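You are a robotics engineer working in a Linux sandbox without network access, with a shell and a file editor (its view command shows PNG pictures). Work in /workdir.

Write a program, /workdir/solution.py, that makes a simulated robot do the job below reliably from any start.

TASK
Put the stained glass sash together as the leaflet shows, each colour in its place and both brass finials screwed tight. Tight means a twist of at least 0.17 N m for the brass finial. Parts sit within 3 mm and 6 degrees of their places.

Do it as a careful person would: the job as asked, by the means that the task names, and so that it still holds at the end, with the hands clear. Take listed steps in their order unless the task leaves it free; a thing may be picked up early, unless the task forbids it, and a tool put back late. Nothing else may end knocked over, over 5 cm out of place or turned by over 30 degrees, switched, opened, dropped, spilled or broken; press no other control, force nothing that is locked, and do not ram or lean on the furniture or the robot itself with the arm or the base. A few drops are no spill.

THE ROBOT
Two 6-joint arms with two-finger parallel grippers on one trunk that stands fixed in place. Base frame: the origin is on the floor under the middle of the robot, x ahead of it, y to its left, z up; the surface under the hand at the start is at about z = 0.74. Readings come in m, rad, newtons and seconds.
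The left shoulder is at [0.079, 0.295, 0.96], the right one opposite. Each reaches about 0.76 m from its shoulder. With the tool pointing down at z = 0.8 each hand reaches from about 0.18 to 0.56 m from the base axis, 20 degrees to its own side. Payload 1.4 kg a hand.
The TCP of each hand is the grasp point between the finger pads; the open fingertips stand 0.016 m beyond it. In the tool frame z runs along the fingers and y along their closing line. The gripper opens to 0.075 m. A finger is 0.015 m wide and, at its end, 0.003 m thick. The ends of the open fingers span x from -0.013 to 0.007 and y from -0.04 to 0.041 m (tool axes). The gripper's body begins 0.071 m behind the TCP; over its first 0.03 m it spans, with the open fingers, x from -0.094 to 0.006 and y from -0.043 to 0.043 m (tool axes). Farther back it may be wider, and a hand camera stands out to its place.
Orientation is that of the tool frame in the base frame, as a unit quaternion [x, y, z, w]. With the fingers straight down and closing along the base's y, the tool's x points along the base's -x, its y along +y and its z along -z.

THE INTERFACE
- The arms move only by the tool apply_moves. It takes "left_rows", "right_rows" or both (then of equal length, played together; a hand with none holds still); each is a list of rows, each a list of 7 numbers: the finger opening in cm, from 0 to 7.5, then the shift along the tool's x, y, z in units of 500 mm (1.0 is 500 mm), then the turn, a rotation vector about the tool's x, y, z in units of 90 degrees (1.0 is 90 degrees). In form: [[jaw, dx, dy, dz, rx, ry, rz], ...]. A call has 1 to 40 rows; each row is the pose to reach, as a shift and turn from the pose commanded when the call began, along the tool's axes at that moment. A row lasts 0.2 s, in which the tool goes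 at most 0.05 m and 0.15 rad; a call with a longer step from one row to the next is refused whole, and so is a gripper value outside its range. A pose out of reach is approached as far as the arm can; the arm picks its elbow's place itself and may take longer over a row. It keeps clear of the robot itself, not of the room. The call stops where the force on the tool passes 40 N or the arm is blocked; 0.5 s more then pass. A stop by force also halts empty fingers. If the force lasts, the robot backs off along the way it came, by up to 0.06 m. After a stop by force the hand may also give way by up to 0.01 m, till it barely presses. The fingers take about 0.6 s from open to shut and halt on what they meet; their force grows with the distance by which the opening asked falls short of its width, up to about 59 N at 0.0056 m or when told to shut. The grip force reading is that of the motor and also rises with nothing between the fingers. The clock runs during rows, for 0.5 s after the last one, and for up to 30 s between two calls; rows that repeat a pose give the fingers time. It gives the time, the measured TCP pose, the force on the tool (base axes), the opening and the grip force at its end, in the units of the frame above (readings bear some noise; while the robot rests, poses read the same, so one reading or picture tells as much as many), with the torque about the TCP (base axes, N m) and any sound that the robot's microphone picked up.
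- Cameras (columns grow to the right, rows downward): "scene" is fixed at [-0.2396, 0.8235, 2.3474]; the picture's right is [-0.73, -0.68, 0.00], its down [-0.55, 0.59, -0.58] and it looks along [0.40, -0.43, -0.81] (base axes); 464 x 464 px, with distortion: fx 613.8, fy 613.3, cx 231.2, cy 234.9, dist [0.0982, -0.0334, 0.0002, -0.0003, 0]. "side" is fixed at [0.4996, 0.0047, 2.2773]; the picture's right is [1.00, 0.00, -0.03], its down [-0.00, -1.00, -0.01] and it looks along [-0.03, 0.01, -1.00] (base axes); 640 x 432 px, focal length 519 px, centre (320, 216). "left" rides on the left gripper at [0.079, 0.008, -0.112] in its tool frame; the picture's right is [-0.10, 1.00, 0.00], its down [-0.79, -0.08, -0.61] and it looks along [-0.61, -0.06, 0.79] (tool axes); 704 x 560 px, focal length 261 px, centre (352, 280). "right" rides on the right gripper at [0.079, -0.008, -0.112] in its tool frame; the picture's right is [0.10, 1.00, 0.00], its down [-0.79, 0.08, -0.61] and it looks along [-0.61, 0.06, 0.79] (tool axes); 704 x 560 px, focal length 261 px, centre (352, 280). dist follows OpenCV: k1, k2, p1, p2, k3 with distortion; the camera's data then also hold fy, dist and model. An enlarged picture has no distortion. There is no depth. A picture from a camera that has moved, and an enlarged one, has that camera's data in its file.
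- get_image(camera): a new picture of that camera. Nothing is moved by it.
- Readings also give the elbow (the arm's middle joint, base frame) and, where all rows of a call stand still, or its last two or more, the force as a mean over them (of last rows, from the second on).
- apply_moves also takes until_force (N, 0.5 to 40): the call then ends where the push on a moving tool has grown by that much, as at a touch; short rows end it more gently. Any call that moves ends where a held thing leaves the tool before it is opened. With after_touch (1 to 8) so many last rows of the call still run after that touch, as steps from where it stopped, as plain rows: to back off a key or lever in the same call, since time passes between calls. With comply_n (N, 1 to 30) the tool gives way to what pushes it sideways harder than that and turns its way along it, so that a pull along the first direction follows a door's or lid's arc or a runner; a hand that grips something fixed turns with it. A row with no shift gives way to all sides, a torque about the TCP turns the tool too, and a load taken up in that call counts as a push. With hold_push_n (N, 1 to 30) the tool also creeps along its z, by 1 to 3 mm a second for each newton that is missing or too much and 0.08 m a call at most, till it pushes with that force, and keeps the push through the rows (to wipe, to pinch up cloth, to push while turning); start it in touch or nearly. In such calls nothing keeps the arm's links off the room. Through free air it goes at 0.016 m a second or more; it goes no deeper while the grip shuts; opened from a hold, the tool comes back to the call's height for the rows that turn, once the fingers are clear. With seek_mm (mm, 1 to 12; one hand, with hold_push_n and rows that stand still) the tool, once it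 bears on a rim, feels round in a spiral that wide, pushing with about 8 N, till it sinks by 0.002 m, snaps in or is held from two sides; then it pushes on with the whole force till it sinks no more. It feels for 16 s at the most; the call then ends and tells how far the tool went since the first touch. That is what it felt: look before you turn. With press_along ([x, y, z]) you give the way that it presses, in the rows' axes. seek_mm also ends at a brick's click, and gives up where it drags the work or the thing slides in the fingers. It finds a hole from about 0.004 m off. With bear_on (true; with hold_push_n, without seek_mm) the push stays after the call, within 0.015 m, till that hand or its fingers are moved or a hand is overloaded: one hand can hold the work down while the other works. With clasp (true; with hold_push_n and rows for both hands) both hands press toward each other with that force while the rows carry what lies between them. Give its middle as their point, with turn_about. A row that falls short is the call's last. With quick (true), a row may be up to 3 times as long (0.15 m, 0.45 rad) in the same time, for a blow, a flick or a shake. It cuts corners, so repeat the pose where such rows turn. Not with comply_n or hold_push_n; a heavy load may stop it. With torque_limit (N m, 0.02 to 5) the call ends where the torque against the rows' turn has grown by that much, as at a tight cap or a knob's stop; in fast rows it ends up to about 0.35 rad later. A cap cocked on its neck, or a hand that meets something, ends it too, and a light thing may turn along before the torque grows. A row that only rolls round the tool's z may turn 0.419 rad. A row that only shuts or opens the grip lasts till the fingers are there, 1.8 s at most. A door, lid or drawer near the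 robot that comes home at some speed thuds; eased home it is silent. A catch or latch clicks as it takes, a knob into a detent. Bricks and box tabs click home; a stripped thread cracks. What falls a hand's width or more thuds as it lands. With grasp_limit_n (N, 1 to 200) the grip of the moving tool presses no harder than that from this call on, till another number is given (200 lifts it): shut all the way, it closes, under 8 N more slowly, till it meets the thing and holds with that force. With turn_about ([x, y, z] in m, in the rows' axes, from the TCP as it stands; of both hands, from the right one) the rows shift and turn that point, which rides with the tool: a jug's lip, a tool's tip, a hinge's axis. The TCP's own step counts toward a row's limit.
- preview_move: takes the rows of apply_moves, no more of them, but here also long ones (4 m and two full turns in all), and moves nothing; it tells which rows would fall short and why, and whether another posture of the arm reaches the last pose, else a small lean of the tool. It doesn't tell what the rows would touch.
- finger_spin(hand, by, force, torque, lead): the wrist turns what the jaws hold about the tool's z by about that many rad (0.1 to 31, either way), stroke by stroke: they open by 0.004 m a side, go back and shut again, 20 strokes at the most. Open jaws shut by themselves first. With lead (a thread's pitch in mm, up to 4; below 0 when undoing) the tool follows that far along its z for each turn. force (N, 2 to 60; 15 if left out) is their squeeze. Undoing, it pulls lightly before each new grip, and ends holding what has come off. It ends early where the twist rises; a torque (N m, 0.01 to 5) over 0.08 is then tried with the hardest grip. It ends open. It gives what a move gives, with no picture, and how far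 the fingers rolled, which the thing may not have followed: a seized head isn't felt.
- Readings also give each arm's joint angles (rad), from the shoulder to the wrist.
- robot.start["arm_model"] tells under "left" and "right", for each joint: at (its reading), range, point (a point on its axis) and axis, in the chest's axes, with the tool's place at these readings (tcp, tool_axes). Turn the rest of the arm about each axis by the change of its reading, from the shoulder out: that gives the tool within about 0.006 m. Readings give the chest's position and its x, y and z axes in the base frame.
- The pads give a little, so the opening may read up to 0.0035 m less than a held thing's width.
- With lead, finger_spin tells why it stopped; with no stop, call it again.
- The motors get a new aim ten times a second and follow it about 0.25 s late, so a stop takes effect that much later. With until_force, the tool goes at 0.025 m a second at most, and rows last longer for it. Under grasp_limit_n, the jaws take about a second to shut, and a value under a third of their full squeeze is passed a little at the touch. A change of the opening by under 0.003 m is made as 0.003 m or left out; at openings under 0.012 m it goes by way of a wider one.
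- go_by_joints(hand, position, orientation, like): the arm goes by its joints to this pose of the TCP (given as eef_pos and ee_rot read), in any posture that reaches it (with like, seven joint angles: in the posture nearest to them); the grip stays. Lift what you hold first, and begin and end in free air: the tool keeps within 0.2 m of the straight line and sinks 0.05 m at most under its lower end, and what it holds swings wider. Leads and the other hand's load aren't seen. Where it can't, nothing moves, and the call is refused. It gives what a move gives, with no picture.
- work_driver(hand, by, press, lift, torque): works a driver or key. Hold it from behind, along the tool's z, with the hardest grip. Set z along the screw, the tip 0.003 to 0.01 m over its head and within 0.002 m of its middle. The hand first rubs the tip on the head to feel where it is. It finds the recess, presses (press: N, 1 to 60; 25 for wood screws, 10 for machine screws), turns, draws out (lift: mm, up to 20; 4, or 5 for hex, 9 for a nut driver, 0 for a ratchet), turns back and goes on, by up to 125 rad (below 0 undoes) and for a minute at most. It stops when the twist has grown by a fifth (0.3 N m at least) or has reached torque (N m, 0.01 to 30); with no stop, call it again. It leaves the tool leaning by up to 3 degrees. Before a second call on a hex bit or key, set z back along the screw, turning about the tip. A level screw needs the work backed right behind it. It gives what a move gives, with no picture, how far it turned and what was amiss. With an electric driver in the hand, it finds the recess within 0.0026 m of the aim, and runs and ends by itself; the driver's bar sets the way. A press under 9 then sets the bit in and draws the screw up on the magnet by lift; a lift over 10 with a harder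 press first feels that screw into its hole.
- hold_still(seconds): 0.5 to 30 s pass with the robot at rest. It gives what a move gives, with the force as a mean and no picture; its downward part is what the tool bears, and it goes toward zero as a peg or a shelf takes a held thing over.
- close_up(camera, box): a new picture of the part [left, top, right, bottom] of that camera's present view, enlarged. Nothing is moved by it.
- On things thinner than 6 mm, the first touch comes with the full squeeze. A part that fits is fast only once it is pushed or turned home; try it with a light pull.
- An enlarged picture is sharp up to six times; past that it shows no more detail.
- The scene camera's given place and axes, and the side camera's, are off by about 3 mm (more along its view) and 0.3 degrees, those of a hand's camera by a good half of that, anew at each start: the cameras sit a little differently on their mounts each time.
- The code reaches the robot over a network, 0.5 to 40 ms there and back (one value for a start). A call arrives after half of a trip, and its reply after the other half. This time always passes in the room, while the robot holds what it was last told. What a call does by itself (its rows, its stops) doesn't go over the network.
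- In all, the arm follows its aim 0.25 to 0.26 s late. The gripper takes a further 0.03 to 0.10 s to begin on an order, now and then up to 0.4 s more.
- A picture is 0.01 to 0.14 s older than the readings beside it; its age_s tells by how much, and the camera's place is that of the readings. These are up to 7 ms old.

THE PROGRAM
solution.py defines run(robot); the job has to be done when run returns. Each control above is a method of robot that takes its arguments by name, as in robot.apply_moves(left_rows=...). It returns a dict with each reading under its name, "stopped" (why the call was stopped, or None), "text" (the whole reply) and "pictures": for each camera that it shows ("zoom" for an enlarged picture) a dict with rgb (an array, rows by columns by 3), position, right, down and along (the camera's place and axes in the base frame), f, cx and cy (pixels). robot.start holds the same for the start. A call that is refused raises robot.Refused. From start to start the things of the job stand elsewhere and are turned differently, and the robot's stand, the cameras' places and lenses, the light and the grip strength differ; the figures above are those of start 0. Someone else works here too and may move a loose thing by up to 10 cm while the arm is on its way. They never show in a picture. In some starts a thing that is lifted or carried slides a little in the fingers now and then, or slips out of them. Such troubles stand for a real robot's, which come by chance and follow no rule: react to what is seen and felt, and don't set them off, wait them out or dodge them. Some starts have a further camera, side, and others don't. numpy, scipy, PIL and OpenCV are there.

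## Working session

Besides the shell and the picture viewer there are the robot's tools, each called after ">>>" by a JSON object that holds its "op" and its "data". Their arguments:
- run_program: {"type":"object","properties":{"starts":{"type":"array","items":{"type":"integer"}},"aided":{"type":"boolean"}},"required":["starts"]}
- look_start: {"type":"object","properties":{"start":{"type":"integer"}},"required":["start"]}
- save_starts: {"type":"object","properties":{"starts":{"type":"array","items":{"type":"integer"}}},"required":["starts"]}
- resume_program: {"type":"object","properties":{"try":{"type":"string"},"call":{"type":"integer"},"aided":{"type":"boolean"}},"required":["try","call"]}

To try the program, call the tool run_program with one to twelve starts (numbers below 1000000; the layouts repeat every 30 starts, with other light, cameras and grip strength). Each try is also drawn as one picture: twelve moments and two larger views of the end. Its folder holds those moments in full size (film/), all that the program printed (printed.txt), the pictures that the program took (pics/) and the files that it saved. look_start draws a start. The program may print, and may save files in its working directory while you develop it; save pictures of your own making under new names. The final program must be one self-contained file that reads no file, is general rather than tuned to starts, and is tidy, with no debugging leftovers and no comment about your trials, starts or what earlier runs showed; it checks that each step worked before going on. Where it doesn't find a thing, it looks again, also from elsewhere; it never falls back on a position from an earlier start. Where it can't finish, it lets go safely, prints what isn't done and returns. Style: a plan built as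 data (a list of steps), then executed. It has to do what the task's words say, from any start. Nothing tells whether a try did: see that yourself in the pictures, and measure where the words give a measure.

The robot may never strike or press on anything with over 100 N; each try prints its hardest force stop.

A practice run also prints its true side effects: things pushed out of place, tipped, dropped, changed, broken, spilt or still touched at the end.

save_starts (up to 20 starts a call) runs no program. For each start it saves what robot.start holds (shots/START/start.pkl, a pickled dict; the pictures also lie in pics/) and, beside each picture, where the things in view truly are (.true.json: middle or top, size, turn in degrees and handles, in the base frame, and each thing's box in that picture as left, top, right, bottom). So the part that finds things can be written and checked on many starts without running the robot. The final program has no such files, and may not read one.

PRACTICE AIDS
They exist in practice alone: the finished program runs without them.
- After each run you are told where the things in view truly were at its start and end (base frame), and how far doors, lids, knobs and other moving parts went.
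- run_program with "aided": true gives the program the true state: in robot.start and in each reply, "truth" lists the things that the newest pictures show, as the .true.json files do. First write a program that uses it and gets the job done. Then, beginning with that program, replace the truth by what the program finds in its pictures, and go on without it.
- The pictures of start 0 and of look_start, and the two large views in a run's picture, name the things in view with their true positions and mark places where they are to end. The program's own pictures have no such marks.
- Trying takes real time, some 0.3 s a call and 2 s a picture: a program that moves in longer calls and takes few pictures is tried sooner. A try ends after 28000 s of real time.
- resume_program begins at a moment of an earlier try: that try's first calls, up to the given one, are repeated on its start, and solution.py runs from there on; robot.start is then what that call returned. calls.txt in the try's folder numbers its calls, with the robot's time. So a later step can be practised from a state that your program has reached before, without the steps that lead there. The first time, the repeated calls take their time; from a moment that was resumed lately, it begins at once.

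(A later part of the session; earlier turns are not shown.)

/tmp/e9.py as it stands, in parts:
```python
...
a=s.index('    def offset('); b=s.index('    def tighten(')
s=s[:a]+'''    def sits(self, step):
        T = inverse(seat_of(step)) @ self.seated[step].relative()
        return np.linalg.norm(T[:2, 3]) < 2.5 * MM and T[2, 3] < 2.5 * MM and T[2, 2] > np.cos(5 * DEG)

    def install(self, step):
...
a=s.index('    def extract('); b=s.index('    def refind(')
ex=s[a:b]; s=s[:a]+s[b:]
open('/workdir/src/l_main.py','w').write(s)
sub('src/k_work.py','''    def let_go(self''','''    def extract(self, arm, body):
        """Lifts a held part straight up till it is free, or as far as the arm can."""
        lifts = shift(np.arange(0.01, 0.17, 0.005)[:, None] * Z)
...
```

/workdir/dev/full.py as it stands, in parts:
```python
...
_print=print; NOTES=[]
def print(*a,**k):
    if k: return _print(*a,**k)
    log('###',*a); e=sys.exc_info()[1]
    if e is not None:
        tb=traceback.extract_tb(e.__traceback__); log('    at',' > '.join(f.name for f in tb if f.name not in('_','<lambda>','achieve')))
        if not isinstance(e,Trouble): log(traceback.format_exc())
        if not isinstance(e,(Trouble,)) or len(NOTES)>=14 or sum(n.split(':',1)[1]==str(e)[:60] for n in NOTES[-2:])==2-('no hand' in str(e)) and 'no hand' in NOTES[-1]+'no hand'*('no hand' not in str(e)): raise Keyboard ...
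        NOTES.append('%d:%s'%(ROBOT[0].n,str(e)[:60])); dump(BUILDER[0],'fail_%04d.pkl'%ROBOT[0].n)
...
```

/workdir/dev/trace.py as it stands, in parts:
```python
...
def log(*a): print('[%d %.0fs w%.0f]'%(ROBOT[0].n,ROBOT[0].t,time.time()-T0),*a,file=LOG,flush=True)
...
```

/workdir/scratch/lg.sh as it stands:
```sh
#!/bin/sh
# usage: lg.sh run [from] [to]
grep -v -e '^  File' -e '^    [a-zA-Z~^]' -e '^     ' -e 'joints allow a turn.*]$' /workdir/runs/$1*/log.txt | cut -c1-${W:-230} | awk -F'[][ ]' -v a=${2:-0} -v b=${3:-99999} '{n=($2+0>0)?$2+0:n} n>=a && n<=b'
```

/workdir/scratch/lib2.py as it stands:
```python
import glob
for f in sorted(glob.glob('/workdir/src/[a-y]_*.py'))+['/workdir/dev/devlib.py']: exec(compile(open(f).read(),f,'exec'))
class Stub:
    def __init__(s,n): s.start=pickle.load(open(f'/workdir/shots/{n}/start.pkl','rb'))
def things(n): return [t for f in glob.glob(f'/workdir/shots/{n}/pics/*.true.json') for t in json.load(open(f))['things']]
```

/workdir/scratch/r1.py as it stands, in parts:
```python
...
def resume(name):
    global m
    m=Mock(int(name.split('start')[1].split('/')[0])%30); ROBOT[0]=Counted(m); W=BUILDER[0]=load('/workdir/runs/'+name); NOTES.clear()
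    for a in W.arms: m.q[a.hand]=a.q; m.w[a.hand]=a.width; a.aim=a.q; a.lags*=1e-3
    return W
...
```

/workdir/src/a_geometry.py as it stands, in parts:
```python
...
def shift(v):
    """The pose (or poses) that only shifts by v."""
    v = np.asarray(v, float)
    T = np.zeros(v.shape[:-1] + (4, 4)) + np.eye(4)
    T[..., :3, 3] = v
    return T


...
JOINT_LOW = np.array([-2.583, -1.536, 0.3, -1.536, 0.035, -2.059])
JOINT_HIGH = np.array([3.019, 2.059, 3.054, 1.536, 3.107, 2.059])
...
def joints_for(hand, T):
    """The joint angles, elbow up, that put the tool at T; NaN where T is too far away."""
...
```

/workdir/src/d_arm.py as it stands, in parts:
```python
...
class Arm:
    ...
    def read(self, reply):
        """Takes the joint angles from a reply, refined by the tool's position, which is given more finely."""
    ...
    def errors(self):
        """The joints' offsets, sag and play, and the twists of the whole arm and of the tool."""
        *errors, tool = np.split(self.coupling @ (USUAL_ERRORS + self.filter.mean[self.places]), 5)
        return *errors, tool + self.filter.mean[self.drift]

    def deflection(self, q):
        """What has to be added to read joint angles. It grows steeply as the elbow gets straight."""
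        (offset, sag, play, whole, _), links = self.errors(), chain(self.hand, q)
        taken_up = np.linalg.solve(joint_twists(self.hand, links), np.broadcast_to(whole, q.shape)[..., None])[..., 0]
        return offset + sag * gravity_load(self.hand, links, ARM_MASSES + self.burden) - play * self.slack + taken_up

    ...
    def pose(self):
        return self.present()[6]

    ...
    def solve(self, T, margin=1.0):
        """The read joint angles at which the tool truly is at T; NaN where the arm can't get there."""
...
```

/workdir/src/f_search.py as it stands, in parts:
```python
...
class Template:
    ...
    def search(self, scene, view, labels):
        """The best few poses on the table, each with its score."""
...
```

```bash
cd /workdir; export OMP_NUM_THREADS=1; cat > scratch/q512.py <<'E'
import sys; sys.argv=sys.argv[:1]
exec(open('/workdir/scratch/r1.py').read())
np.set_printoptions(precision=3,suppress=True,linewidth=160)
W=resume('043_start512/fail_0051.pkl'); a=W.arms[1]
_print('q',a.q,'high',JOINT_HIGH,'low',JOINT_LOW); _print('errors',a.errors()[0], a.errors()[3], 'burden',a.burden)
_print('defl',a.deflection(a.q))
for dz in (0,.002,.005,.01,.02,.03,.05):
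    T=shift(dz*Z)@a.pose(); _print(dz,a.solve(T,margin=.2),a.solve(T,margin=-1), joints_for(a.hand,T))
E
python scratch/q512.py
```

```text
q [ 0.415  1.335  0.555  0.887  1.045 -0.977] high [3.019 2.059 3.054 1.536 3.107 2.059] low [-2.583 -1.536  0.3   -1.536  0.035 -2.059]
errors [-0.004  0.01   0.006  0.04  -0.02  -0.032] [ 0.029 -0.    -0.001 -0.    -0.016 -0.   ] burden [(5, array([0.034, 0.   , 0.197]), 0.01)]
defl [-0.017  0.149 -0.288  0.203 -0.014 -0.046]
0 [ 0.415  1.323  0.579  0.875  1.045 -0.977] [ 0.415  1.323  0.579  0.875  1.045 -0.977] [ 0.398    nan    nan    nan  1.034 -1.023]
0.002 [ 0.415  1.326  0.564  0.886  1.045 -0.977] [ 0.415  1.326  0.564  0.886  1.045 -0.977] [ 0.398    nan    nan    nan  1.034 -1.023]
0.005 [nan nan nan nan nan nan] [nan nan nan nan nan nan] [ 0.398    nan    nan    nan  1.034 -1.023]
0.01 [nan nan nan nan nan nan] [nan nan nan nan nan nan] [ 0.398    nan    nan    nan  1.034 -1.023]
0.02 [nan nan nan nan nan nan] [nan nan nan nan nan nan] [ 0.398    nan    nan    nan  1.034 -1.023]
0.03 [nan nan nan nan nan nan] [nan nan nan nan nan nan] [ 0.398    nan    nan    nan  1.034 -1.023]
0.05 [nan nan nan nan nan nan] [nan nan nan nan nan nan] [ 0.398    nan    nan    nan  1.034 -1.023]
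```

```bash
cd /workdir; W=330 sh scratch/lg.sh 043_start520 640 1260 | grep -v -e overview -e ' settle ' | head -90
```

```text
[642 966s w1720]   look lr head rail 0.72 d[-0.9  0.   0.3  0.   0.1 -0.1]; frame 0.66 d[-0.  -0.1  0.   0.  -0.   0.1]
[650 971s w1730]   look lr head rail 0.58 d[ 0.1  0.   0.  -0.  -0.  -0. ]; frame 0.61 d[ 0.1 -0.1  0.   0.   0.  -0. ]
[665 983s w1750]   look lr head rail 0.67 d[-0.  -0.  -0.  -0.  -0.1  0. ]; frame 0.64 d[ 0.6 -1.1 -0.   0.   0.  -0.1]
[669 988s w1761]   enter False (1.1 0.8 35.3) (-1.5 -2.3 36.5) (-0.1 1.0 34.3) (-0.2 0.0 34.6) (0.4 0.3 32.1) (1.4 0.3 29.9) (0.7 1.4 26.1) (-0.0 1.6 23.3) (0.9 -0.5 19.2) (-1.1 1.1 19.1) (-0.7 0.1 18.7) P(-1.2 0.9 19.0) P(-2.3 1.9 18.9) P(-0.6 0.2 18.5) P(-2.4 2.2 18.9) [-0.1 -0.1  0. ]
[674 990s w1768]   look lr head rail 0.61 d[-0.   0.  -0.  -0.  -0.1  0. ]; frame 0.67 d[-0.1 -0.5 -0.  -0.   0.   0. ]
[695 1005s w1800]   look lr head rail 0.57 d[ 1.2  0.   0.2  0.  -4.3  0.1]; frame 0.51 d[ 0.5 -0.3 -0.  -0.  -0.  -0.1]
[699 1010s w1810]   enter False (-0.9 0.4 24.8) (-0.9 0.2 24.8) (-0.3 0.4 25.1) (-0.3 0.3 24.9) (0.0 0.6 23.6) (0.5 0.3 21.5) (0.8 0.2 19.2) (-0.1 1.0 19.6) (-0.5 1.2 16.7) (-0.1 0.5 15.8) (-0.3 0.3 13.4) (-0.3 0.2 13.0) (-0.6 -0.0 10.7) (-0.6 -0.0 10.7) (-0.8 0.2 9.5) (-0.7 0.2 9.5) (-0.7 0.2 9.6) P(-0.4 0.2 10.3) P(-1.1 1.2 10
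[704 1012s w1818]   look lr head rail 0.70 d[ 0.2 -0.   0.  -0.  -0.5 -0. ]; frame 0.67 d[ 0.3 -0.1 -0.  -0.   0.   0. ]
[716 1020s w1836]   look lr head rail 0.70 d[ 0.2 -0.   0.   0.  -0.6  0.1]; frame 0.67 d[ 0.2 -0.3 -0.  -0.   0.   0. ]
[720 1025s w1845]   enter False (0.1 0.9 24.0) (-0.0 0.4 25.9) (0.1 0.4 25.3) (-0.0 0.3 24.1) (0.1 0.7 19.9) (0.1 0.5 18.7) (-0.0 0.5 18.8) (0.0 0.5 18.8) P(0.3 0.2 19.4) P(-0.5 1.3 19.7) P(1.1 -0.5 18.8) P(-0.7 1.5 19.4) [ 0.  -0.1 -0. ]
[725 1026s w1851]   look lr head rail 0.70 d[ 0.1  0.   0.   0.  -0.1 -0. ]; frame 0.70 d[-0.1 -0.1  0.   0.   0.   0. ]
[738 1034s w1871]   look lr head rail 0.70 d[-0.1  0.  -0.   0.  -0.1 -0. ]; frame 0.68 d[ 0.1 -0.2 -0.   0.   0.   0. ]
[742 1039s w1882]   enter False (-0.1 1.2 23.0) (-1.4 0.9 27.1) (-0.3 0.9 24.5) (-0.6 0.5 26.0) (-0.2 0.7 24.4) (-0.2 0.7 21.0) (-0.3 0.6 19.4) (-0.2 0.7 19.2) (-0.3 0.6 19.4) P(0.4 0.5 19.4) P(-0.1 1.5 19.1) P(1.4 0.2 18.6) P(-0.2 2.1 19.3) [ 0.  -0.2 -0.1]
[747 1041s w1889]   look lr head rail 0.70 d[-0.  0. -0.  0. -0. -0.]; frame 0.67 d[-0.1  0.2 -0.   0.   0.   0. ]
[756 1047s w1903]   look lr head rail 0.70 d[-0.1  0.  -0.  -0.  -0.  -0. ]; frame 0.68 d[-0.  -0.1 -0.  -0.   0.   0. ]
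[760 1052s w1914]   enter False (0.1 1.0 24.5) (0.1 1.0 24.3) (-0.1 1.0 20.2) (-0.3 1.5 19.8) (-0.2 1.4 20.3) P(1.1 -0.6 19.7) P(-0.1 1.3 18.6) P(1.3 -0.5 18.1) P(-0.5 1.2 18.9) [-0.4  0.  -0.1]
[765 1053s w1920]   look lr head rail 0.70 d[ 0.2  0.   0.  -0.  -0.3 -0. ]; frame 0.67 d[ 0.2 -0.2  0.   0.   0.  -0. ]
[777 1061s w1938]   look lr head rail 0.70 d[ 0.  -0.  -0.  -0.  -0.4  0. ]; frame 0.68 d[-0.3 -0.  -0.  -0.   0.   0.1]
[781 1066s w1949]   enter False (-0.1 1.3 24.1) (-0.2 1.1 24.3) (-0.2 1.1 24.4) (-0.3 1.0 24.5) (-0.1 0.7 23.8) (-0.2 0.7 20.0) (-0.1 0.8 19.9) (-0.2 0.7 19.0) P(0.4 0.6 19.2) P(-0.3 1.5 19.5) P(1.3 0.2 18.6) P(-0.4 1.8 19.4) [ 0.2 -0.1 -0.2]
[786 1068s w1955]   look lr head rail 0.70 d[ 0.1  0.   0.  -0.  -0.1 -0. ]; frame 0.69 d[0.2 0.  0.  0.  0.  0. ]
[800 1077s w1982]   look lr head rail 0.70 d[ 0.1  0.   0.  -0.  -0.5 -0. ]; frame 0.69 d[ 0.3 -0.4 -0.   0.   0.   0. ]
[804 1082s w1994]   enter False (0.1 0.8 24.3) (0.2 0.5 24.9) (-0.0 0.3 25.4) (0.1 0.4 25.0) (0.1 0.2 22.9) (0.3 0.3 21.7) (0.4 0.4 20.7) (0.4 0.4 19.4) (0.3 0.3 19.1) (0.3 0.4 19.0) P(0.2 0.9 19.2) P(-0.4 1.9 19.3) P(0.8 0.3 18.8) P(-0.4 2.0 19.1) [ 0.3  0.  -0.2]
[809 1083s w2001]   look lr head rail 0.71 d[ 0.1 -0.   0.  -0.  -0.2 -0. ]; frame 0.69 d[ 0.1  0.2 -0.  -0.   0.  -0. ]
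[820 1090s w2021]   look lr head rail 0.71 d[-0.  -0.  -0.  -0.  -0.1 -0. ]; frame 0.69 d[ 0.2 -0.2 -0.  -0.   0.  -0. ]
[829 1096s w2038]   look lr head rail 0.69 d[-0.1  0.   0.   0.1  0.4 -0. ]; frame 0.67 d[ 0.1 -0.1 -0.  -0.   0.  -0. ]
[838 1102s w2057]   look lr head rail 0.69 d[-1.  -0.  -0.  -0.   2.9 -0.1]; frame 0.48 d[ 0.  -0.2 -0.  -0.   0.  -0. ]
[842 1107s w2068]   enter False (-0.6 1.9 24.4) (-0.3 0.6 24.2) (-0.9 1.6 24.2) (-1.0 1.5 23.8) (-1.6 1.5 20.3) (-0.9 0.6 19.4) (-0.8 0.4 21.1) P(0.5 0.8 17.3) (-2.7 1.7 17.1) (-2.4 1.0 16.0) (-3.0 2.1 15.5) (-3.1 2.0 15.5) P(-1.8 0.8 15.8) P(-2.6 1.7 15.8) P(-0.1 0.3 9.8) (-1.5 1.2 10.6) (-1.6 1.5 10.6) P(-1.9 1.3 10.3) P(-2.5 
[847 1110s w2080]   look lr head rail 0.70 d[ 0.1 -0.   0.  -0.  -0.1  0. ]; frame 0.68 d[ 0.1  0.   0.  -0.   0.  -0. ]
[847 1110s w2080] ### Couldn't set in the head rail at 0 mm yet: the head rail doesn't go in.
[847 1110s w2080]     at install > transfer > insert
[856 1124s w2104]   look l head rail 0.73 d[ 0.1 -0.4  0.   0.  -0.   0.2]
[856 1124s w2104] take head rail left hand grasp [   7.   -0.   21. -174.    0.   47.]  at [51.9 40.1 75. ]
[858 1126s w2106]   look l head rail 0.72 d[-0.1  0.2  0.   0.  -0.   0. ]
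[860 1127s w2108]   look l head rail 0.71 d[ 0. -0.  0.  0. -0.  0.]
[866 1133s w2112]   width 29.4 force 52
[872 1147s w2133]   look lr head rail 0.71 d[-0.2  0.  -0.1 -0.  -0.  -0.2]; frame 0.67 d[-0.6  0.4 -0.  -0.  -0.   0.1]
[879 1152s w2141]   look lr head rail 0.65 d[ 0.2  0.   0.1 -0.  -0.  -0. ]; frame 0.63 d[ 0.2 -0.1  0.   0.   0.  -0. ]
[899 1168s w2164]   look lr head rail 0.69 d[-0.2  0.  -0.1 -0.   0.3  0. ]; frame 0.61 d[ 0.1 -0.4 -0.   0.   0.   0. ]
[908 1174s w2178]   look lr head rail 0.68 d[-0.5  0.  -0.   0.   1.6  0.1]; frame 0.54 d[-0.2 -0.   0.  -0.   0.   0. ]
[917 1181s w2194]   look lr head rail 0.66 d[-0.1  0.   0.1  0.1  1.4  0.1]; frame 0.56 d[-0.1 -0.1  0.  -0.   0.   0. ]
[926 1187s w2209]   look lr head rail 0.66 d[-0.4  0.   0.1  0.   1.3  0. ]; frame 0.56 d[ 0.3 -0.1  0.  -0.   0.  -0. ]
[930 1192s w2218]   enter False (3.0 -1.6 35.4) (-1.1 -1.0 38.8) (-0.3 0.2 35.5) (1.1 2.2 34.0) (0.3 -1.1 32.0) (-0.5 -0.4 31.6) (-0.8 0.4 28.1) (-0.8 0.4 26.9) (-0.8 0.3 24.7) (-1.0 0.8 24.0) (-0.0 -0.5 20.8) (-0.6 -0.0 18.6) (-0.7 -0.9 17.8) (-1.2 -0.4 16.7) (-1.2 -0.5 16.9) (-1.3 -0.5 16.5) P(-1.0 -0.4 16.8) P(-1.6 0.4 16.8) 
[935 1195s w2225]   look lr head rail 0.66 d[ 0.  -0.  -0.1 -0.1  0.3  0. ]; frame 0.65 d[-0.1 -0.1  0.   0.   0.   0.1]
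[945 1201s w2237]   look lr head rail 0.66 d[-0.   0.  -0.   0.  -0.1 -0. ]; frame 0.65 d[ 0.6 -0.6  0.   0.   0.  -0. ]
[949 1206s w2247]   enter False (-0.2 0.4 24.6) (0.0 -0.1 24.2) (0.2 -0.2 24.0) (0.8 0.2 19.7) (0.6 -0.3 18.9) (0.3 0.5 18.9) P(0.3 -0.3 19.4) P(-0.4 0.8 19.2) P(1.1 -0.7 18.9) P(-0.6 1.0 19.3) [-0.1  0.  -0.2]
[954 1208s w2253]   look lr head rail 0.67 d[ 0.  -0.  -0.  -0.  -0.2  0. ]; frame 0.66 d[ 0.2 -0.4  0.   0.   0.  -0. ]
[964 1214s w2265]   look lr head rail 0.67 d[ 0.  -0.   0.  -0.  -0.2  0. ]; frame 0.66 d[ 0.2 -0.2 -0.   0.   0.   0.1]
[968 1219s w2275]   enter False (-0.4 0.9 25.5) (0.6 0.5 25.0) (0.6 0.5 25.0) (0.6 0.5 25.0) (0.3 0.6 22.7) (0.2 0.5 20.5) (0.3 0.6 19.9) (0.4 0.7 19.5) P(0.7 0.4 19.2) P(-0.7 1.6 19.1) P(0.7 0.3 18.6) P(-0.9 1.9 19.2) [ 0.1 -0.2 -0.3]
[973 1221s w2281]   look lr head rail 0.66 d[ 0.1  0.  -0.   0.  -0.   0. ]; frame 0.68 d[ 0.2 -0.2 -0.   0.   0.   0. ]
[984 1227s w2293]   look lr head rail 0.67 d[-0.   0.   0.1  0.  -0.2 -0. ]; frame 0.67 d[ 0.  -0.1 -0.   0.   0.   0. ]
[988 1232s w2302]   enter False (-0.7 0.8 26.7) (-0.8 0.9 25.2) (-0.6 0.7 24.7) (-0.5 0.7 25.0) (-1.4 1.2 20.3) (-1.2 0.7 19.4) (-1.2 0.8 19.3) P(-0.9 0.9 19.5) P(-2.1 2.2 19.8) P(-0.3 0.8 18.7) P(-1.7 2.5 19.3) [ 0.3 -0.1 -0.4]
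[993 1234s w2308]   look lr head rail 0.67 d[ 0. -0. -0. -0. -0.  0.]; frame 0.69 d[ 0.1 -0.3  0.   0.   0.  -0. ]
[1007 1243s w2327]   look lr head rail 0.67 d[-0.1  0.   0.   0.   0.2 -0. ]; frame 0.65 d[ 0.1 -0.  -0.  -0.   0.   0. ]
[1016 1249s w2342]   look lr head rail 0.66 d[-0.7  0.  -0.   0.   1.9 -0. ]; frame 0.60 d[ 0.5 -0.6 -0.  -0.  -0.  -0.1]
[1020 1254s w2353]   enter False (-0.0 1.6 25.3) (0.0 1.4 25.5) (0.0 1.4 25.5) (0.0 1.4 25.5) (-0.2 1.5 22.5) (-0.3 1.5 19.0) (-1.0 1.5 18.0) (-1.4 1.4 16.8) (-1.7 1.8 16.8) (-1.8 1.7 16.6) P(-1.7 1.1 16.9) P(-2.9 2.4 16.6) P(-0.8 0.8 12.4) (-1.7 1.4 12.8) (-1.8 1.6 12.4) P(-2.6 1.9 12.5) P(-3.6 3.0 12.2) P(-1.9 1.6 11.1) P(-3.6
[1025 1258s w2363]   look lr head rail 0.64 d[0.2 0.  0.  0.  0.5 0. ]; frame 0.67 d[ 0.  -0.1 -0.   0.   0.  -0. ]
[1038 1267s w2385]   look lr head rail 0.65 d[-0.   0.  -0.   0.  -0.3  0. ]; frame 0.68 d[ 0.1 -0.2 -0.  -0.   0.   0. ]
[1042 1272s w2394]   enter False (-0.7 1.4 26.6) (-0.6 1.4 24.1) (-0.6 1.4 24.3) (-0.6 1.3 23.9) (-0.7 1.3 23.0) (-0.5 1.6 21.5) (-0.7 1.7 19.2) (-0.6 1.3 19.5) (-0.5 1.4 19.0) P(-0.2 1.5 20.0) P(-1.4 2.7 19.9) P(0.0 1.8 19.2) P(-1.2 3.3 19.8) [ 0.1 -0.2 -0.4]
[1047 1274s w2401]   look lr head rail 0.64 d[ 0.1 -0.   0.1  0.   0.   0. ]; frame 0.68 d[ 0.   0.1  0.   0.  -0.   0. ]
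[1059 1283s w2421]   look lr head rail 0.65 d[-0.   0.  -0.   0.  -0.1  0. ]; frame 0.69 d[ 0.  -0.1 -0.   0.   0.   0. ]
[1063 1288s w2432]   enter False (-0.3 1.8 25.1) (-0.4 1.7 25.2) (-0.5 1.5 25.6) (-0.3 1.3 25.6) (-0.4 1.4 21.9) (0.1 1.1 20.9) (-0.6 1.9 20.4) (-0.4 1.3 20.1) P(0.2 1.5 19.8) P(-0.9 2.5 19.6) P(0.4 1.4 19.2) P(-0.8 3.6 19.3) [ 0.2 -0.2 -0.3]
[1068 1290s w2439]   look lr head rail 0.65 d[-0.1 -0.   0.  -0.  -0.   0. ]; frame 0.68 d[-0.   0.1  0.   0.   0.   0. ]
[1082 1301s w2466]   look lr head rail 0.66 d[-0.1  0.  -0.  -0.   0.  -0. ]; frame 0.67 d[-0.1 -0.1 -0.  -0.   0.   0. ]
[1086 1306s w2475]   enter False (-0.6 1.5 23.1) (-1.3 2.2 23.6) (-1.3 1.9 24.3) (-0.9 1.7 24.0) (-1.3 2.2 23.4) (-0.2 1.4 20.8) (-0.5 2.1 20.8) (-0.4 1.8 19.6) (-0.5 1.7 19.5) (-0.4 1.7 19.5) P(0.2 0.5 19.2) P(-1.1 2.7 19.1) P(-0.0 1.1 18.9) P(-1.6 2.9 19.4) [ 0.3 -0.1 -0.4]
[1091 1308s w2481]   look lr head rail 0.65 d[ 0.1 -0.   0.   0.  -0.1  0. ]; frame 0.69 d[-0.   0.2  0.  -0.   0.  -0. ]
[1091 1308s w2481] ### Couldn't set in the head rail at 0 mm yet: the head rail doesn't go in.
[1091 1308s w2481]     at install > transfer > insert
[1100 1323s w2504]   look l head rail 0.73 d[ 0.2 -0.4  0.   0.  -0.   0.1]
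[1100 1323s w2504] take head rail left hand grasp [   7.   -0.   21. -174.    0.   47.]  at [52.  40.2 75. ]
[1103 1325s w2507]   look l head rail 0.73 d[-0.   0.1  0.   0.  -0.  -0. ]
[1105 1327s w2510]   look l head rail 0.72 d[ 0.  -0.1  0.   0.  -0.  -0. ]
[1110 1332s w2513]   width 29.4 force 52
[1116 1346s w2530]   look lr head rail 0.61 d[ 0.   0.  -0.4  0.1 -0.1 -0.1]; frame 0.61 d[-0.7  0.2 -0.  -0.  -0.   0.1]
[1124 1352s w2538]   look lr head rail 0.58 d[ 0.1  0.   0.1  0.1  0.  -0. ]; frame 0.61 d[ 0.  -0.2  0.   0.   0.  -0.1]
[1141 1365s w2556]   look lr head rail 0.69 d[-0.2  0.  -0.1  0.1  0.  -0. ]; frame 0.53 d[-0.4  0.4  0.  -0.   0.  -0.1]
[1141 1365s w2556]   enter True (-0.2 0.8 34.6) (0.6 0.1 35.2) (0.4 0.6 35.2) (1.5 1.9 34.3) (-0.5 -0.1 30.0) (1.0 -0.6 26.8) (0.4 0.0 23.1) (-0.7 -0.0 19.4) (-1.2 0.2 18.0) (-0.1 -0.4 14.6) (-0.6 1.0 9.4) (-0.3 0.4 5.6) (-0.9 -0.2 2.9) [0.  0.4 0.1]
[1142 1366s w2557]   lower True G(-0.2 -0.4 0.7) [0.  0.2 0.1]
[1148 1372s w2565]   look lr head rail 0.71 d[ 0.4 -0.6  0.2 -0.  -0.  -0. ]
[1148 1372s w2565] TASK 14 put on the finial at -136 mm
[1148 1372s w2565] take finial right hand grasp [-10.   0.  12.   0. 115.   0.]  at [ 39.1 -42.8  75.2]
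[1152 1385s w2574]   look r finial 0.55/0.55/0.57/0.55/0.10/0.13/0.09 d[ 0.   0.5  0.1  0.6 -0.   0. ]
[1154 1388s w2577]   look r finial 0.37/0.37/0.45/0.37/0.11/0.11/0.09 d[ 0.   0.  -0.1 -0.  -0.   0. ]
[1157 1391s w2579]   width 23.7 force 52
[1162 1402s w2597]   look rl finial 0.48 d[-3.4 -0.   1.   0.   2.1  0. ]; frame 0.63 d[0.3 0.7 0.  0.  0.  0. ]
[1168 1410s w2608]   look rl finial 0.42 d[-0.2  0.1  0.   0.2  0.   0. ]; frame 0.46 d[ 0.  -0.2  0.  -0.   0.   0. ]
[1176 1416s w2619]   look rl finial 0.43 d[0.2 0.1 0.1 0.  0.3 0. ]; frame -1.00 d[-0.1  0.1 -0.  -0.  -0.  -0. ]
[1176 1416s w2619]   enter True (0.6 0.4 7.7) (1.0 0.6 9.4) (0.1 0.5 9.5) (-0.8 -0.1 9.9) (0.4 1.0 6.1) (-0.3 -0.1 1.4) [0.6 0.  0.2]
[1176 1416s w2619]   lower True  [0.6 0.  0.2]
[1181 1421s w2624]   look rl finial 0.45 d[-0.3  0.1 -0.3  0.1  0.  -0.1]
[1181 1421s w2624] TASK 15 tighten the finial at -136 mm
```

```bash
cd /workdir; cat > scratch/pecks.py <<'E'
import glob,re,sys,collections
st=collections.defaultdict(list)
for f in sorted(sum([glob.glob(f'/workdir/runs/{r}_start*/log.txt') for r in sys.argv[1:]],[])):
    cur=None;seq=[]
    for l in list(open(f))+['] TASK 99 end']:
        m=re.search(r'\] TASK (\d+) (.*)',l)
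        if m:
            if cur and seq: st[cur].append((f.split('/')[-2].replace('_start',':'),''.join(seq)))
            n=int(m[1]); cur={2:'upright',3:'upright',4:'low',5:'low',6:'low',7:'bar',8:'bar',9:'bar',10:'up',11:'up',12:'up',13:'rail',14:'fin',16:'fin'}.get(n); seq=[]
        elif '   enter ' in l: seq.append('T' if 'enter True' in l else 'f')
        elif '   lower False' in l: seq.append('L')
        elif '###' in l and seq: seq.append('|')
for k,v in st.items():
    print(k,len(v),sorted(collections.Counter(len(s) for _,s in v).items()),[(a,s) for a,s in v if len(s)>3])
E
python scratch/pecks.py 035 037 040 041 043
```

```text
upright 114 [(1, 99), (2, 12), (3, 3)] []
low 163 [(1, 102), (2, 36), (3, 12), (4, 12), (7, 1)] [('035:300', 'fffT'), ('035:309', 'fffT'), ('037:271', 'TfTT'), ('037:287', 'fffT'), ('037:287', 'TTfT'), ('037:347', 'TTfT'), ('037:355', 'TfTT'), ('037:358', 'fffT'), ('037:358', 'TfTT'), ('037:369', 'fTTffTT'), ('037:372', 'fffT'), ('037:372', 'T|TT'), ('043:510', 'fffT')]
bar 136 [(1, 96), (2, 29), (3, 3), (4, 5), (5, 2), (6, 1)] [('035:300', 'ffffT'), ('035:314', 'fffT'), ('035:315', 'ffffT'), ('040:417', 'fffT'), ('041:410', 'fffffT'), ('041:445', 'fffT'), ('043:514', 'fffT'), ('043:520', 'fffT')]
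up 132 [(1, 88), (2, 29), (3, 7), (4, 4), (5, 1), (7, 1), (12, 2)] [('035:305', 'fffT'), ('035:314', 'ffffffff|fTT'), ('035:315', 'fffT'), ('035:325', 'fffT'), ('035:329', 'ffffT'), ('040:411', 'fffT'), ('043:514', 'f|TfffT'), ('043:519', 'ffffffff|fTT')]
rail 43 [(1, 37), (2, 1), (3, 2), (4, 2), (19, 1)] [('035:302', 'fffT'), ('043:510', 'fffT'), ('043:520', 'ffffffff|ffffffff|T')]
fin 85 [(1, 78), (2, 3), (3, 3), (11, 1)] [('035:325', 'ffffffff||T')]
```

```bash
cd /workdir; W=300 sh scratch/lg.sh 043_start519 470 610 | grep -v -e overview  | head -60
```

```text
[470 779s w1321]   settle 4 [ 1.8  -2.51 -5.95] -> [-0.12  0.38  0.58] [0.03 0.22 0.04]
[472 779s w1323]   look lr yellow pane 0.58 d[-0.2 -0.   0.1  0.   0.1 -0.1]; frame 0.67 d[-0.   0.2  0.   0.   0.  -0.1]
[476 784s w1329]   settle 4 [  0.4    0.24 -11.72] -> [-0.09 -0.82 -0.28] [ 0.01 -0.11 -0.1 ]
[480 788s w1336]   enter False (1.2 -1.0 69.2) (1.1 -0.1 69.0) (-1.7 2.6 69.0) (0.8 -0.2 68.9) (-1.8 -0.3 68.6) (-0.7 -2.3 65.1) (-1.3 -0.3 64.7) (-1.7 -1.8 64.7) [-0.5  0.7 -0.1]
[483 789s w1341]   look lr yellow pane 0.60 d[-0.  -0.   0.3 -0.  -0.2 -0. ]; frame 0.65 d[-0.   0.1  0.   0.  -0.   0. ]
[487 794s w1347]   settle 4 [-0.49 -1.11  0.23] -> [ 0.13 -0.24  0.24] [-0.19  0.13  0.09]
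[490 796s w1353]   enter False (-1.1 1.5 68.4) (1.5 -1.2 68.3) (-0.6 1.1 68.0) (0.3 0.1 68.4) (-1.7 -1.0 65.1) (-2.3 -1.0 65.1) (-3.9 -0.6 64.9) [-0.7  0.9 -0.2]
[493 798s w1360]   look lr yellow pane 0.57 d[-0.   0.  -0.1 -0.  -0.1  0. ]; frame 0.61 d[-0.2  0.1  0.  -0.  -0.   0.1]
[497 803s w1365]   settle 4 [0.24 1.82 0.48] -> [ 0.25 -0.5   1.36] [-0.32 -0.    0.22]
[502 806s w1373]   look lr yellow pane 0.57 d[-0.1 -0.   0.2 -0.   0.  -0.1]; frame 0.64 d[ 0.3  0.   0.  -0.   0.  -0. ]
[504 809s w1379]   enter False (0.6 -1.7 66.1) (2.8 0.7 66.9) (1.3 0.1 67.4) (1.2 0.2 67.2) (1.7 -0.4 65.6) (1.1 0.4 65.4) (1.1 0.4 65.4) P(1.9 -0.1 65.6) P(2.2 -0.3 65.6) [-0.2 -0.4 -0. ]
[507 810s w1386]   look lr yellow pane 0.58 d[ 0.1 -0.   0.2 -0.   0.1  0. ]; frame 0.66 d[-0.  0.  0.  0.  0.  0.]
[511 814s w1391]   settle 4 [ 0.48 -1.94  1.84] -> [-0.36  0.36  0.96] [-0.14  0.03  0.11]
[516 817s w1401]   look lr yellow pane 0.59 d[ 0.2  0.  -0.1  0.1 -0.1 -0. ]; frame 0.64 d[ 0.1 -0.3  0.   0.   0.  -0. ]
[518 820s w1407]   enter False (-0.1 -0.4 72.0) (-1.2 1.3 71.3) (-2.0 -0.6 69.0) (-1.1 -0.3 67.6) (-1.2 -0.1 65.4) (-4.5 -0.5 64.9) (-5.0 -0.2 64.8) P(-5.8 0.6 65.1) P(-5.5 0.7 65.1) [ 0.2  1.3 -0.1]
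[521 822s w1414]   look lr yellow pane 0.57 d[-0.2  0.   0.1 -0.  -0.   0. ]; frame 0.66 d[-0.2  0.3  0.   0.   0.   0.1]
[525 826s w1419]   settle 4 [-0.02  1.11  1.31] -> [-0.68 -1.78  0.34] [-0.02 -0.06 -0.22]
[530 829s w1429]   look lr yellow pane 0.54 d[-0.1 -0.  -0.  -0.   0.  -0. ]; frame 0.65 d[-0.  0.  0. -0.  0. -0.]
[532 833s w1436]   enter False (1.7 0.4 67.3) (0.8 0.9 70.9) (0.5 0.9 68.6) (1.6 -0.4 68.3) (0.7 0.2 65.7) (0.7 0.3 65.5) (0.5 0.4 65.5) P(1.8 -0.7 65.9) P(2.2 -0.9 65.8) [ 0.  -0.2  0.3]
[535 834s w1440]   look lr yellow pane 0.56 d[ 0.1  0.  -0.2  0.  -0.   0. ]; frame 0.65 d[-0.1 -0.1  0.   0.   0.  -0. ]
[539 838s w1445]   settle 4 [ 0.66 -0.73  2.95] -> [-0.09 -0.08  2.29] [ 0.1  -0.41 -0.06]
[544 841s w1458]   look lr yellow pane 0.47/0.48/0.42/0.49 d[-0.2  0.1  0.1  0.1 -0.1 -0.1]; frame 0.62/0.62/0.62/0.62 d[-0.1  0.2  0.  -0.  -0.   0. ]
[546 848s w1471]   enter False (-1.2 0.1 71.0) (-0.7 -0.7 70.8) (1.0 0.2 66.3) (0.1 -0.7 66.3) (-0.7 -1.3 64.9) (-1.3 -1.9 64.7) (-1.0 -1.6 64.6) P(-0.5 -2.1 64.8) P(-0.5 -2.0 64.7) [-0.5  0.6 -0.3]
[549 849s w1477]   look lr yellow pane 0.56 d[ 0.2 -0.   0.1 -0.1 -0.   0.1]; frame 0.65 d[ 0.1 -0.1  0.   0.   0.  -0. ]
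[549 849s w1477]   settle 0 [-0.36 -0.38  1.89] -> [-0.36 -0.38  1.89] [-0.27 -0.13 -0.09]
[554 853s w1487]   look lr yellow pane 0.56 d[ 0.   0.  -0.   0.  -0.  -0.1]; frame 0.65 d[ 0. -0.  0.  0.  0. -0.]
[556 856s w1493]   enter False (1.7 -0.4 66.7) (1.7 -0.4 66.7) (1.7 -0.4 66.7) (1.7 -0.4 66.7) (1.5 -1.2 65.6) (1.3 -0.9 65.6) (2.0 -1.3 65.5) P(1.3 -0.5 65.9) P(1.6 -0.6 65.8) [-0.6  0.2  0.1]
[559 858s w1499]   look lr yellow pane 0.57 d[-0.  -0.  -0.  -0.1  0.   0.1]; frame 0.65 d[-0.1 -0.   0.  -0.   0.   0. ]
[563 862s w1504]   settle 4 [ 0.17 -2.55  1.17] -> [-0.72 -0.5   1.17] [-0.   -0.21  0.04]
[568 865s w1512]   look lr yellow pane 0.58 d[ 0.3  0.  -0.   0.   0.   0. ]; frame 0.66 d[ 0.2 -0.2  0.   0.   0.  -0. ]
[570 868s w1519]   enter False (-0.2 0.3 67.2) (-1.0 0.4 66.4) (-2.0 0.6 67.0) (-1.0 -0.8 67.4) (-2.4 0.3 65.1) (-2.6 0.2 65.0) (-5.2 -1.0 64.6) P(-6.0 -0.7 65.0) P(-5.9 -0.5 64.8) [-0.1  1.1 -0.2]
[573 870s w1525]   look lr yellow pane 0.54 d[-0.2 -0.   0.1 -0.1 -0.1 -0. ]; frame 0.64 d[-0.3  0.2  0.  -0.   0.   0.1]
[573 870s w1525] ### Couldn't set in the yellow pane at 87.4 mm yet: the yellow pane doesn't go in.
[573 870s w1525]     at install > transfer > insert
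[580 894s w1561]   look lr yellow pane 0.63 d[ 0.3 -0.1 -0.2 -0.   0.  -0.2]; rack 0.63 d[ 0.1  0.4 -0.  -0.   0.  -0. ]
[584 899s w1567]   settle 4 [ 4.7   0.6  -8.19] -> [0.32 0.12 0.76] [-0.16 -0.2   0.28]
[586 899s w1574]   look lr yellow pane 0.64/0.58/0.62/0.57/0.58/0.10/0.11/0.12 d[-0.1  0.1 -0.   0.   0.  -0.1]; rack 0.47/0.47/0.47/0.47/0.47/0.44/0.44/0.44 d[ 0.3  0.3  0.   0.  -0.  -0.1]
[590 907s w1583]   settle 4 [ 0.56  0.27 -3.38] -> [ 0.76 -2.97 -1.62] [-0.1  -0.04 -0.58]
[593 910s w1588]   enter False (0.7 -1.0 22.9) (1.0 -1.0 22.6) (-1.8 0.0 19.1) (2.7 1.4 20.6) (-0.0 1.6 14.9) (0.3 1.0 14.3) (0.2 1.0 14.3) [ 0.2 -0.   0.4]
[596 912s w1591]   look lr yellow pane 0.61 d[-0.  -0.  -0.  -0.1 -0.  -0.1]; rack 0.49 d[-0.2 -0.2  0.  -0.  -0.  -0. ]
[600 915s w1595]   settle 4 [1.24 0.79 0.17] -> [-1.51 -0.44 -0.76] [-0.05  0.08  0.17]
[605 918s w1612]   look lr yellow pane 0.56/0.58/0.57/0.46/0.57/0.15/0.11/0.13 d[ 0.3 -0.2 -0.4 -0.1 -0.1 -0. ]; rack 0.47/0.47/0.47/0.47/0.47/0.46/0.48/0.46 d[ 0.1  0.5 -0.   0.   0.  -0.2]
[605 918s w1612]   enter True (0.4 -2.9 21.1) (1.0 -1.9 20.1) (0.8 -1.5 19.8) (0.8 -1.4 19.8) (-0.9 0.9 14.8) (0.9 0.1 10.5) (1.1 2.5 3.2) [-0.1 -0.4 -0. ]
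[606 924s w1619]   lower True G(0.1 0.8 -0.1) [ 0.1 -0.1  0.1]
```

```bash
cd /workdir; cat dev/mock.py; sed -n 40,100p scratch/st.py; cat scratch/lib2.py
```

```text
class Mock:
    class Refused(Exception): pass
    def __init__(s,n):
        s.start=pickle.load(open(f'/workdir/shots/{n}/start.pkl','rb')); s.start['truth']=things(n)
        s.q={h:np.delete(s.start[h+'_joint angles'],2) for h in SIDE}; s.w={h:.075 for h in SIDE}; s.calls=0; s.rows=0; s.pics=0; s.width_of=lambda h:0.02
    def reply(s,**k):
        s.calls+=1; r=dict(stopped=None,text='',t=0,**k)
        for h in SIDE:
            r[h+'_joint angles']=np.insert(s.q[h],2,0).tolist(); r[h+'_eef_pos']=chain(h,s.q[h])[6,:3,3].tolist(); r[h+'_grip_width']=s.w[h]
            r[h+'_gripper_force']=0; r[h+'_mean force']=r[h+'_wrist_force']=r[h+'_wrist_torque']=[0,0,0]
        return r
    def apply_moves(s,left_rows=None,right_rows=None,**k):
        for h,rows in (('left',left_rows),('right',right_rows)):
            if rows is None: continue
            assert 1<=len(rows)<=40; T0=chain(h,s.q[h])[6]; P=T0; s.rows+=len(rows)
            for r in rows:
                assert 0<=r[0]<=7.5
                T=T0@as_pose(np.array(r[1:])*np.repeat([.5,np.pi/2],3)); d=as_twist(inverse(P)@T); P=T
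                d=d/(3 if k.get("quick") else 1); assert np.linalg.norm(d[:3])<=.05 and (np.linalg.norm(d[3:])<=.15 or np.linalg.norm(d[3:5])<1e-3 and abs(d[5])<.419),d
            s.q[h]=joints_for(h,T); assert not np.isnan(s.q[h]).any(); s.w[h]=r[0]/100 if r[0]>0 else s.width_of(h)
        return s.reply()
    def go_by_joints(s,hand,position,orientation,like): s.q[hand]=joints_for(hand,pose(position,Rotation.from_quat(orientation))); return s.reply()
    def hold_still(s,seconds): return s.reply()
    def finger_spin(s,**k): r=s.reply(); r['stopped']='tight'; return r
    def get_image(s,camera): s.pics+=1; return s.reply(pictures={camera:s.start['pictures'][camera]})
    def close_up(s,camera,box): s.pics+=1; return s.reply(pictures={'zoom':s.start['pictures'][camera]})
def fit(scene,views,bodies,**k): return {b:.6 for b in bodies}
def overlay(*a,**k): pass
FRICTION*=1e-3
def bore_evidence(*a): return 0.0
            P=(arm.links(q0+rg.uniform(0,.8)*(arm.q-q0))[6]@b.relative())[:2,3]+rg.normal(0,.02+i*3e-4,2)
            T=at_rest(b.kind,shift([*P,0])@turn(Z,rg.uniform(-3.2,3.2))@rests[rg.integers(len(rests)) if rg.uniform()<.6 else 0])
            if gaps(apply(T,b.shape.skin)[None],0,st)[0]>.001 and flat(b.kind,T)[:,0].min()>.2: break
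        b.put(None,T); b.jog(1,1); s.whereabouts.pop(b); arm.burden=[]; arm.grip(.03); log('DROPPED',b,xy(T),T[2,:3]); raise Trouble('dropped '+b.kind)
@wrap(Worker,'take')
def _(old,s,way):
    b=way.body; rg=s.rg
    if 'm' in MODE and not hasattr(s,'moved') and not b.carrier and b.kind in('finial','cross bar','head rail') and rg.uniform()<.2:
        now=s.scene.poses(); s.travel(way.arm,way.arm.solve(backed_off(b.pose()@way.grasp.poses,.045),margin=.7))
        for _ in range(50):
            a=rg.uniform(0,7); T=shift([*(rg.uniform(.05,.1)*np.array([np.cos(a),np.sin(a)])),0])@now[b]@inverse(rest_of(b.kind,now[b]))@turn(Z,rg.normal(0,.2))@rest_of(b.kind,now[b]); p=apply(T,b.shape.skin)
            if gaps(p[None],0,without(now,b))[0]>.008 and s.scene.inside_table(p).min()>.01:
                s.moved=1; s.travel(way.arm,REST); b.put(None,T); b.jog(1,1); log('MOVED',b,xy(T)); raise Trouble('dropped/moved %s r%.0f'%(b.kind,100*reach(T)))
    old(s,way)
def dump(obj,name):
    if name.startswith('fail'): Pk(open('/workdir/scratch/st/%s%d_fail%d.pkl'%(MODE,SEED,len(NOTES)),'wb')).dump(obj)
    elif obj.done==1: Pk(open('/workdir/scratch/st/%s%d_start.pkl'%(MODE,SEED),'wb')).dump(obj)
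ATTEMPTS=4; _p=_print
for SEED in (s for a in SEEDS for s in (range(*map(int,a.split(':'))) if ':' in a else [int(a)])):
    LOG=open('/workdir/scratch/st/%s%d.log'%(MODE,SEED),'w'); m=Mock(SEED%30); NOTES.clear(); t=time.process_time(); _print=lambda *a,**k: k and _p(*a,**k); run(m)
    _p(MODE,SEED,'OK' if BUILDER[0].done==len(PLAN) else 'FAIL@%d'%BUILDER[0].done,m.calls,'%.0fs'%(time.process_time()-t),[n.split(':',1)[-1][:45] for n in NOTES[:3]],flush=True)
import glob
for f in sorted(glob.glob('/workdir/src/[a-y]_*.py'))+['/workdir/dev/devlib.py']: exec(compile(open(f).read(),f,'exec'))
class Stub:
    def __init__(s,n): s.start=pickle.load(open(f'/workdir/shots/{n}/start.pkl','rb'))
def things(n): return [t for f in glob.glob(f'/workdir/shots/{n}/pics/*.true.json') for t in json.load(open(f))['things']]
```

```bash
cd /workdir; cat src/e_scene.py
```

```text
# ---------------------------------------------------------------------------------------------------------------------
# The scene: what stands where, what a ray meets, and how far a hand stays from it all.

FAR, ARMS_APART = 0.03, 0.045
ROBOT_BODY = Solids([grid((-0.25, 0.187), (-0.415, 0.415), (0, 0.925)), grid((-0.2, 0.03), span(0.16), (0.9, 2)),
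                     *[grid(span(0.12, 0.06), span(0.12, 0.3 * side), (0.9, 1.02)) for side in SIDE.values()]])


class NoWay(Trouble):
    """No free path was found."""


class Scene:
    def __init__(self, robot):
        self.filter, self.bodies, self.table = Filter(), [], None
        self.arms = [Arm(robot, self.filter, hand) for hand in SIDE]
        self.arms[0].other, self.arms[1].other = self.arms[::-1]

    def add(self, kind, carrier, local, sigma):
        self.bodies.append(Body(self.filter, kind, carrier, local, sigma))
        return self.bodies[-1]

    def save(self):
        return self.filter.mean.copy(), self.filter.covariance.copy(), [(body, body.carrier, body.local) for body in self.bodies]

    def restore(self, saved):
        self.filter.mean, self.filter.covariance, self.bodies = saved[0].copy(), saved[1].copy(), [body for body, _, _ in saved[2]]
        for body, carrier, local in saved[2]:
            body.carrier, body.local = carrier, local

    def all(self, kind):
        return [body for body in self.bodies if body.kind == kind]

    def held(self, arm):
        return next((body for body in self.bodies if body.carrier is arm), None)

    def poses(self, without=()):
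        """Where the bodies stand, leaving out some of them with all that they carry."""
        return {body: body.pose() for body in self.bodies if not any(body.rides_on(other) for other in without)}

    def inside_table(self, points):
        """How far within the table's rim points lie."""
        if self.table is None:
            return np.ones(points.shape[:-1])
        return -(points[..., :2] @ self.table[:, :2].T + self.table[:, 2]).max(axis=-1)

    def cast(self, camera, rays):
        """How far each ray from a camera gets, as a multiple of the ray, and the material that it meets."""
        origin = camera.pose()[:3, 3]
        nearest = (TABLE_Z - 2 * MM - origin[2]) / np.minimum(rays[:, 2], -1e-6)
        material = np.where(self.inside_table(origin + nearest[:, None] * rays) > 0, TABLE, UNKNOWN)
        if not len(rays):
            return nearest, material
        for body, T in self.poses().items():
            ball = np.r_[apply(T, [body.shape.centre])[0], body.shape.radius]
            near = np.flatnonzero((ball_hits(origin, rays, ball[None]) < nearest) | (np.linalg.norm(ball[:3] - origin) < ball[3]))
            if len(near):
                t = body.shape.hits(apply(inverse(T), [origin])[0], rays[near] @ T[:3, :3])
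                material[near[t < nearest[near]]] = body.shape.material
                nearest[near] = np.minimum(nearest[near], t)
        for arm in self.arms:
            balls = arm.balls(which=slice(None))
            balls[:, 3] += 1.5 * MM if arm.camera is camera else 3 * MM
            t = ball_hits(origin, rays, balls[np.linalg.norm(balls[:, :3] - origin, axis=1) > balls[:, 3] + 0.02])
            material[t < nearest] = UNKNOWN
            nearest = np.minimum(nearest, t)
        return nearest, material


def gaps(points, radii, standing):
    """For each set of balls (sets x balls x 3), the least gap to the standing bodies; FAR at the most."""
    least = np.full(len(points), FAR)
    radii = np.broadcast_to(radii, points.shape[:2])
    low = np.nonzero(points[..., 2] - radii < max([apply(T, b.shape.box)[:, 2].max() for b, T in standing.items()], default=0) + FAR)
    sets, points, radii = low[0], points[low], radii[low]
    for body, T in standing.items():
        box = apply(T, body.shape.box)
        near = np.flatnonzero(np.abs(points[:, 1] - box[:, 1].mean()) < np.ptp(box[:, 1]) / 2 + radii + FAR)
        near = near[np.all(np.abs(points[near] - box.mean(axis=0)) < np.ptp(box, axis=0) / 2 + radii[near, None] + FAR, axis=1)]
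        if len(near):
            np.minimum.at(least, sets[near], body.shape.rough.distance(apply(inverse(T), points[near])) - radii[near])
    return least


def hand_gaps(arm, q, opening, standing, table_allowance=0.0):
    """For each posture, the least gap between the arm and the bodies, the table or the robot's own body."""
    links = arm.links(q)
    centres, radii = arm_balls(links)
    points, radii = np.concatenate([apply(links[:, 6], hand_balls(opening)[..., :3]), centres], axis=1), np.r_[SHUT_HAND[:, 3], radii]
    own = ROBOT_BODY.distance(points[:, COARSE].reshape(-1, 3)).reshape(len(q), -1) - radii[COARSE]
    table = points[..., 2] - radii - TABLE_Z + table_allowance
    return np.min([gaps(points, radii, standing), own.min(axis=1), table.min(axis=1)], axis=0)


def arm_gaps(arm, q, balls, load=np.zeros((0, 3))):
    """For each posture, the least gap between the arm with its load and the balls of the other arm."""
    links, hand = arm.links(q), np.vstack([hand_balls(arm.width)[COARSE], np.pad(load[::6], ((0, 0), (0, 1)), constant_values=0.01)])
    centres, radii = arm_balls(links)
    points, radii = np.concatenate([apply(links[:, 6], hand[:, :3]), centres], axis=1), np.r_[hand[:, 3], radii]
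    nearest = (cdist(points.reshape(-1, 3), balls[:, :3]) - balls[:, 3]).min(axis=1)
    return (nearest.reshape(len(q), -1) - radii).min(axis=1)


def load_points(scene, body):
    """Points on a body and on all that it carries, in its own axes."""
    back = inverse(body.pose())
    return np.vstack([apply(back @ other.pose(), other.shape.skin) for other in scene.bodies if other.rides_on(body)])


def way_out(tools):
    """The direction in which a hand leaves a grasp: between straight up and straight back."""
    return unit(Z - tools[..., :3, 2])


def joint_line(a, b):
    return np.linspace(a, b, int(np.abs(b - a) @ [30, 30, 25, 18, 18, 10]) + 2)[1:]


def connect(ends, samples, is_free):
    """Grows a tree of free routes from either end toward each sample, till both reach one; gives that route, or None."""
    def grow(tree, target):
        route = min(tree, key=lambda route: np.linalg.norm(route[-1] - target))
        line = joint_line(route[-1], target)
        free = np.r_[is_free(line), False].argmin()
        if free == len(line) or free > 3:
            tree.append(route + [line[-1 if free == len(line) else free - 2]])
            return tree[-1]
        return route

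    trees = [[[end]] for end in ends]
    for sample, (first, second) in itertools.product(samples, (trees, trees[::-1])):
        route = grow(first, sample)
        rest = grow(second, route[-1])
        if np.allclose(rest[-1], route[-1]):
            return (route + rest[-2::-1])[::1 if first is trees[0] else -1]
    return None


def straightened(route, is_free):
    """A route with its corners cut, in small steps."""
    path = np.vstack([route[0], *[joint_line(a, b) for a, b in zip(route, route[1:])]])
    for share in (1, 0.8, 0.6, 0.45, 0.3, 0.2, 0.12) if len(route) > 2 else ():
        for at in np.linspace(0, 1 - share, int(2.2 / share) - 1):
            a, b = (round(part * (len(path) - 1)) for part in (at, at + share))
            line = joint_line(path[a], path[b])
            if len(line) < b - a - 1 and is_free(line).all():
                path = np.vstack([path[:a + 1], line, path[b + 1:]])
    return path[1:]


def find_path(scene, arm, goal):
    """A path of joint angles to the goal that keeps a margin from everything, or as much of it as its ends do."""
    held, balls, random = scene.held(arm), arm.other.balls(), np.random.default_rng(0)
    standing = scene.poses([held] if held else [])
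    load = apply(held.relative(), load_points(scene, held)) if held else np.zeros((0, 3))

    def room(q):
        least = np.minimum(hand_gaps(arm, q, arm.width, standing), arm_gaps(arm, q, balls, load) - ARMS_APART + 0.012)
        if held:
            points = apply(arm.links(q)[:, 6], load)
            own = ROBOT_BODY.distance(points.reshape(-1, 3)).reshape(len(q), -1).min(axis=1)
            least = np.min([least, gaps(points, 0, standing), own, points[..., 2].min(axis=1) - TABLE_Z], axis=0)
        return least

    def is_free(q):
        needed = np.min([room_there + 2.5 * margin * np.linalg.norm(q - end, axis=1) for end, room_there in zip(ends, end_rooms)], axis=0)
        return room(q) > np.minimum(margin, needed)

    def samples(count):
        yield goal
        tools = arm.links(ends)[:, 6]
        postures = np.vstack([arm.solve(shift(length * way) @ tools) for length in (0.03, 0.06, 0.12) for way in (Z, way_out(tools))])
        for spread in np.linspace(0.15, 0.5, count):
            postures = postures[~np.isnan(postures).any(axis=1)]
            yield from postures[is_free(postures)] if len(postures) else ()
            middles = arm.q + random.uniform(-0.3, 1.3, (8, 1)).clip(0, 1) * (goal - arm.q)
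            raised = arm.solve(shift(random.uniform([-0.1, -0.1, 0.03], [0.1, 0.1, 0.25], (8, 3))) @ arm.links(middles)[:, 6])
            scattered = middles + spread * (random.normal(size=(8, 6)) * [0.7, 0.7, 0.7, 0.7, 0.5, 0.7] - [0, 1, 0.3, 0, 0, 0])
            postures = np.vstack([raised[:4], np.clip(scattered, JOINT_LOW + JOINT_MARGIN, JOINT_HIGH - JOINT_MARGIN)])

    ends = np.array([arm.q, goal])
    end_rooms = room(ends) - 2 * MM
    for margin, count in ((0.02, 6), (0.012, 8), (0.006, 20)):
        route = connect(ends, samples(count), is_free)
        if route:
            return straightened(route, is_free)
    raise NoWay(f"the {arm} finds no free way")
```

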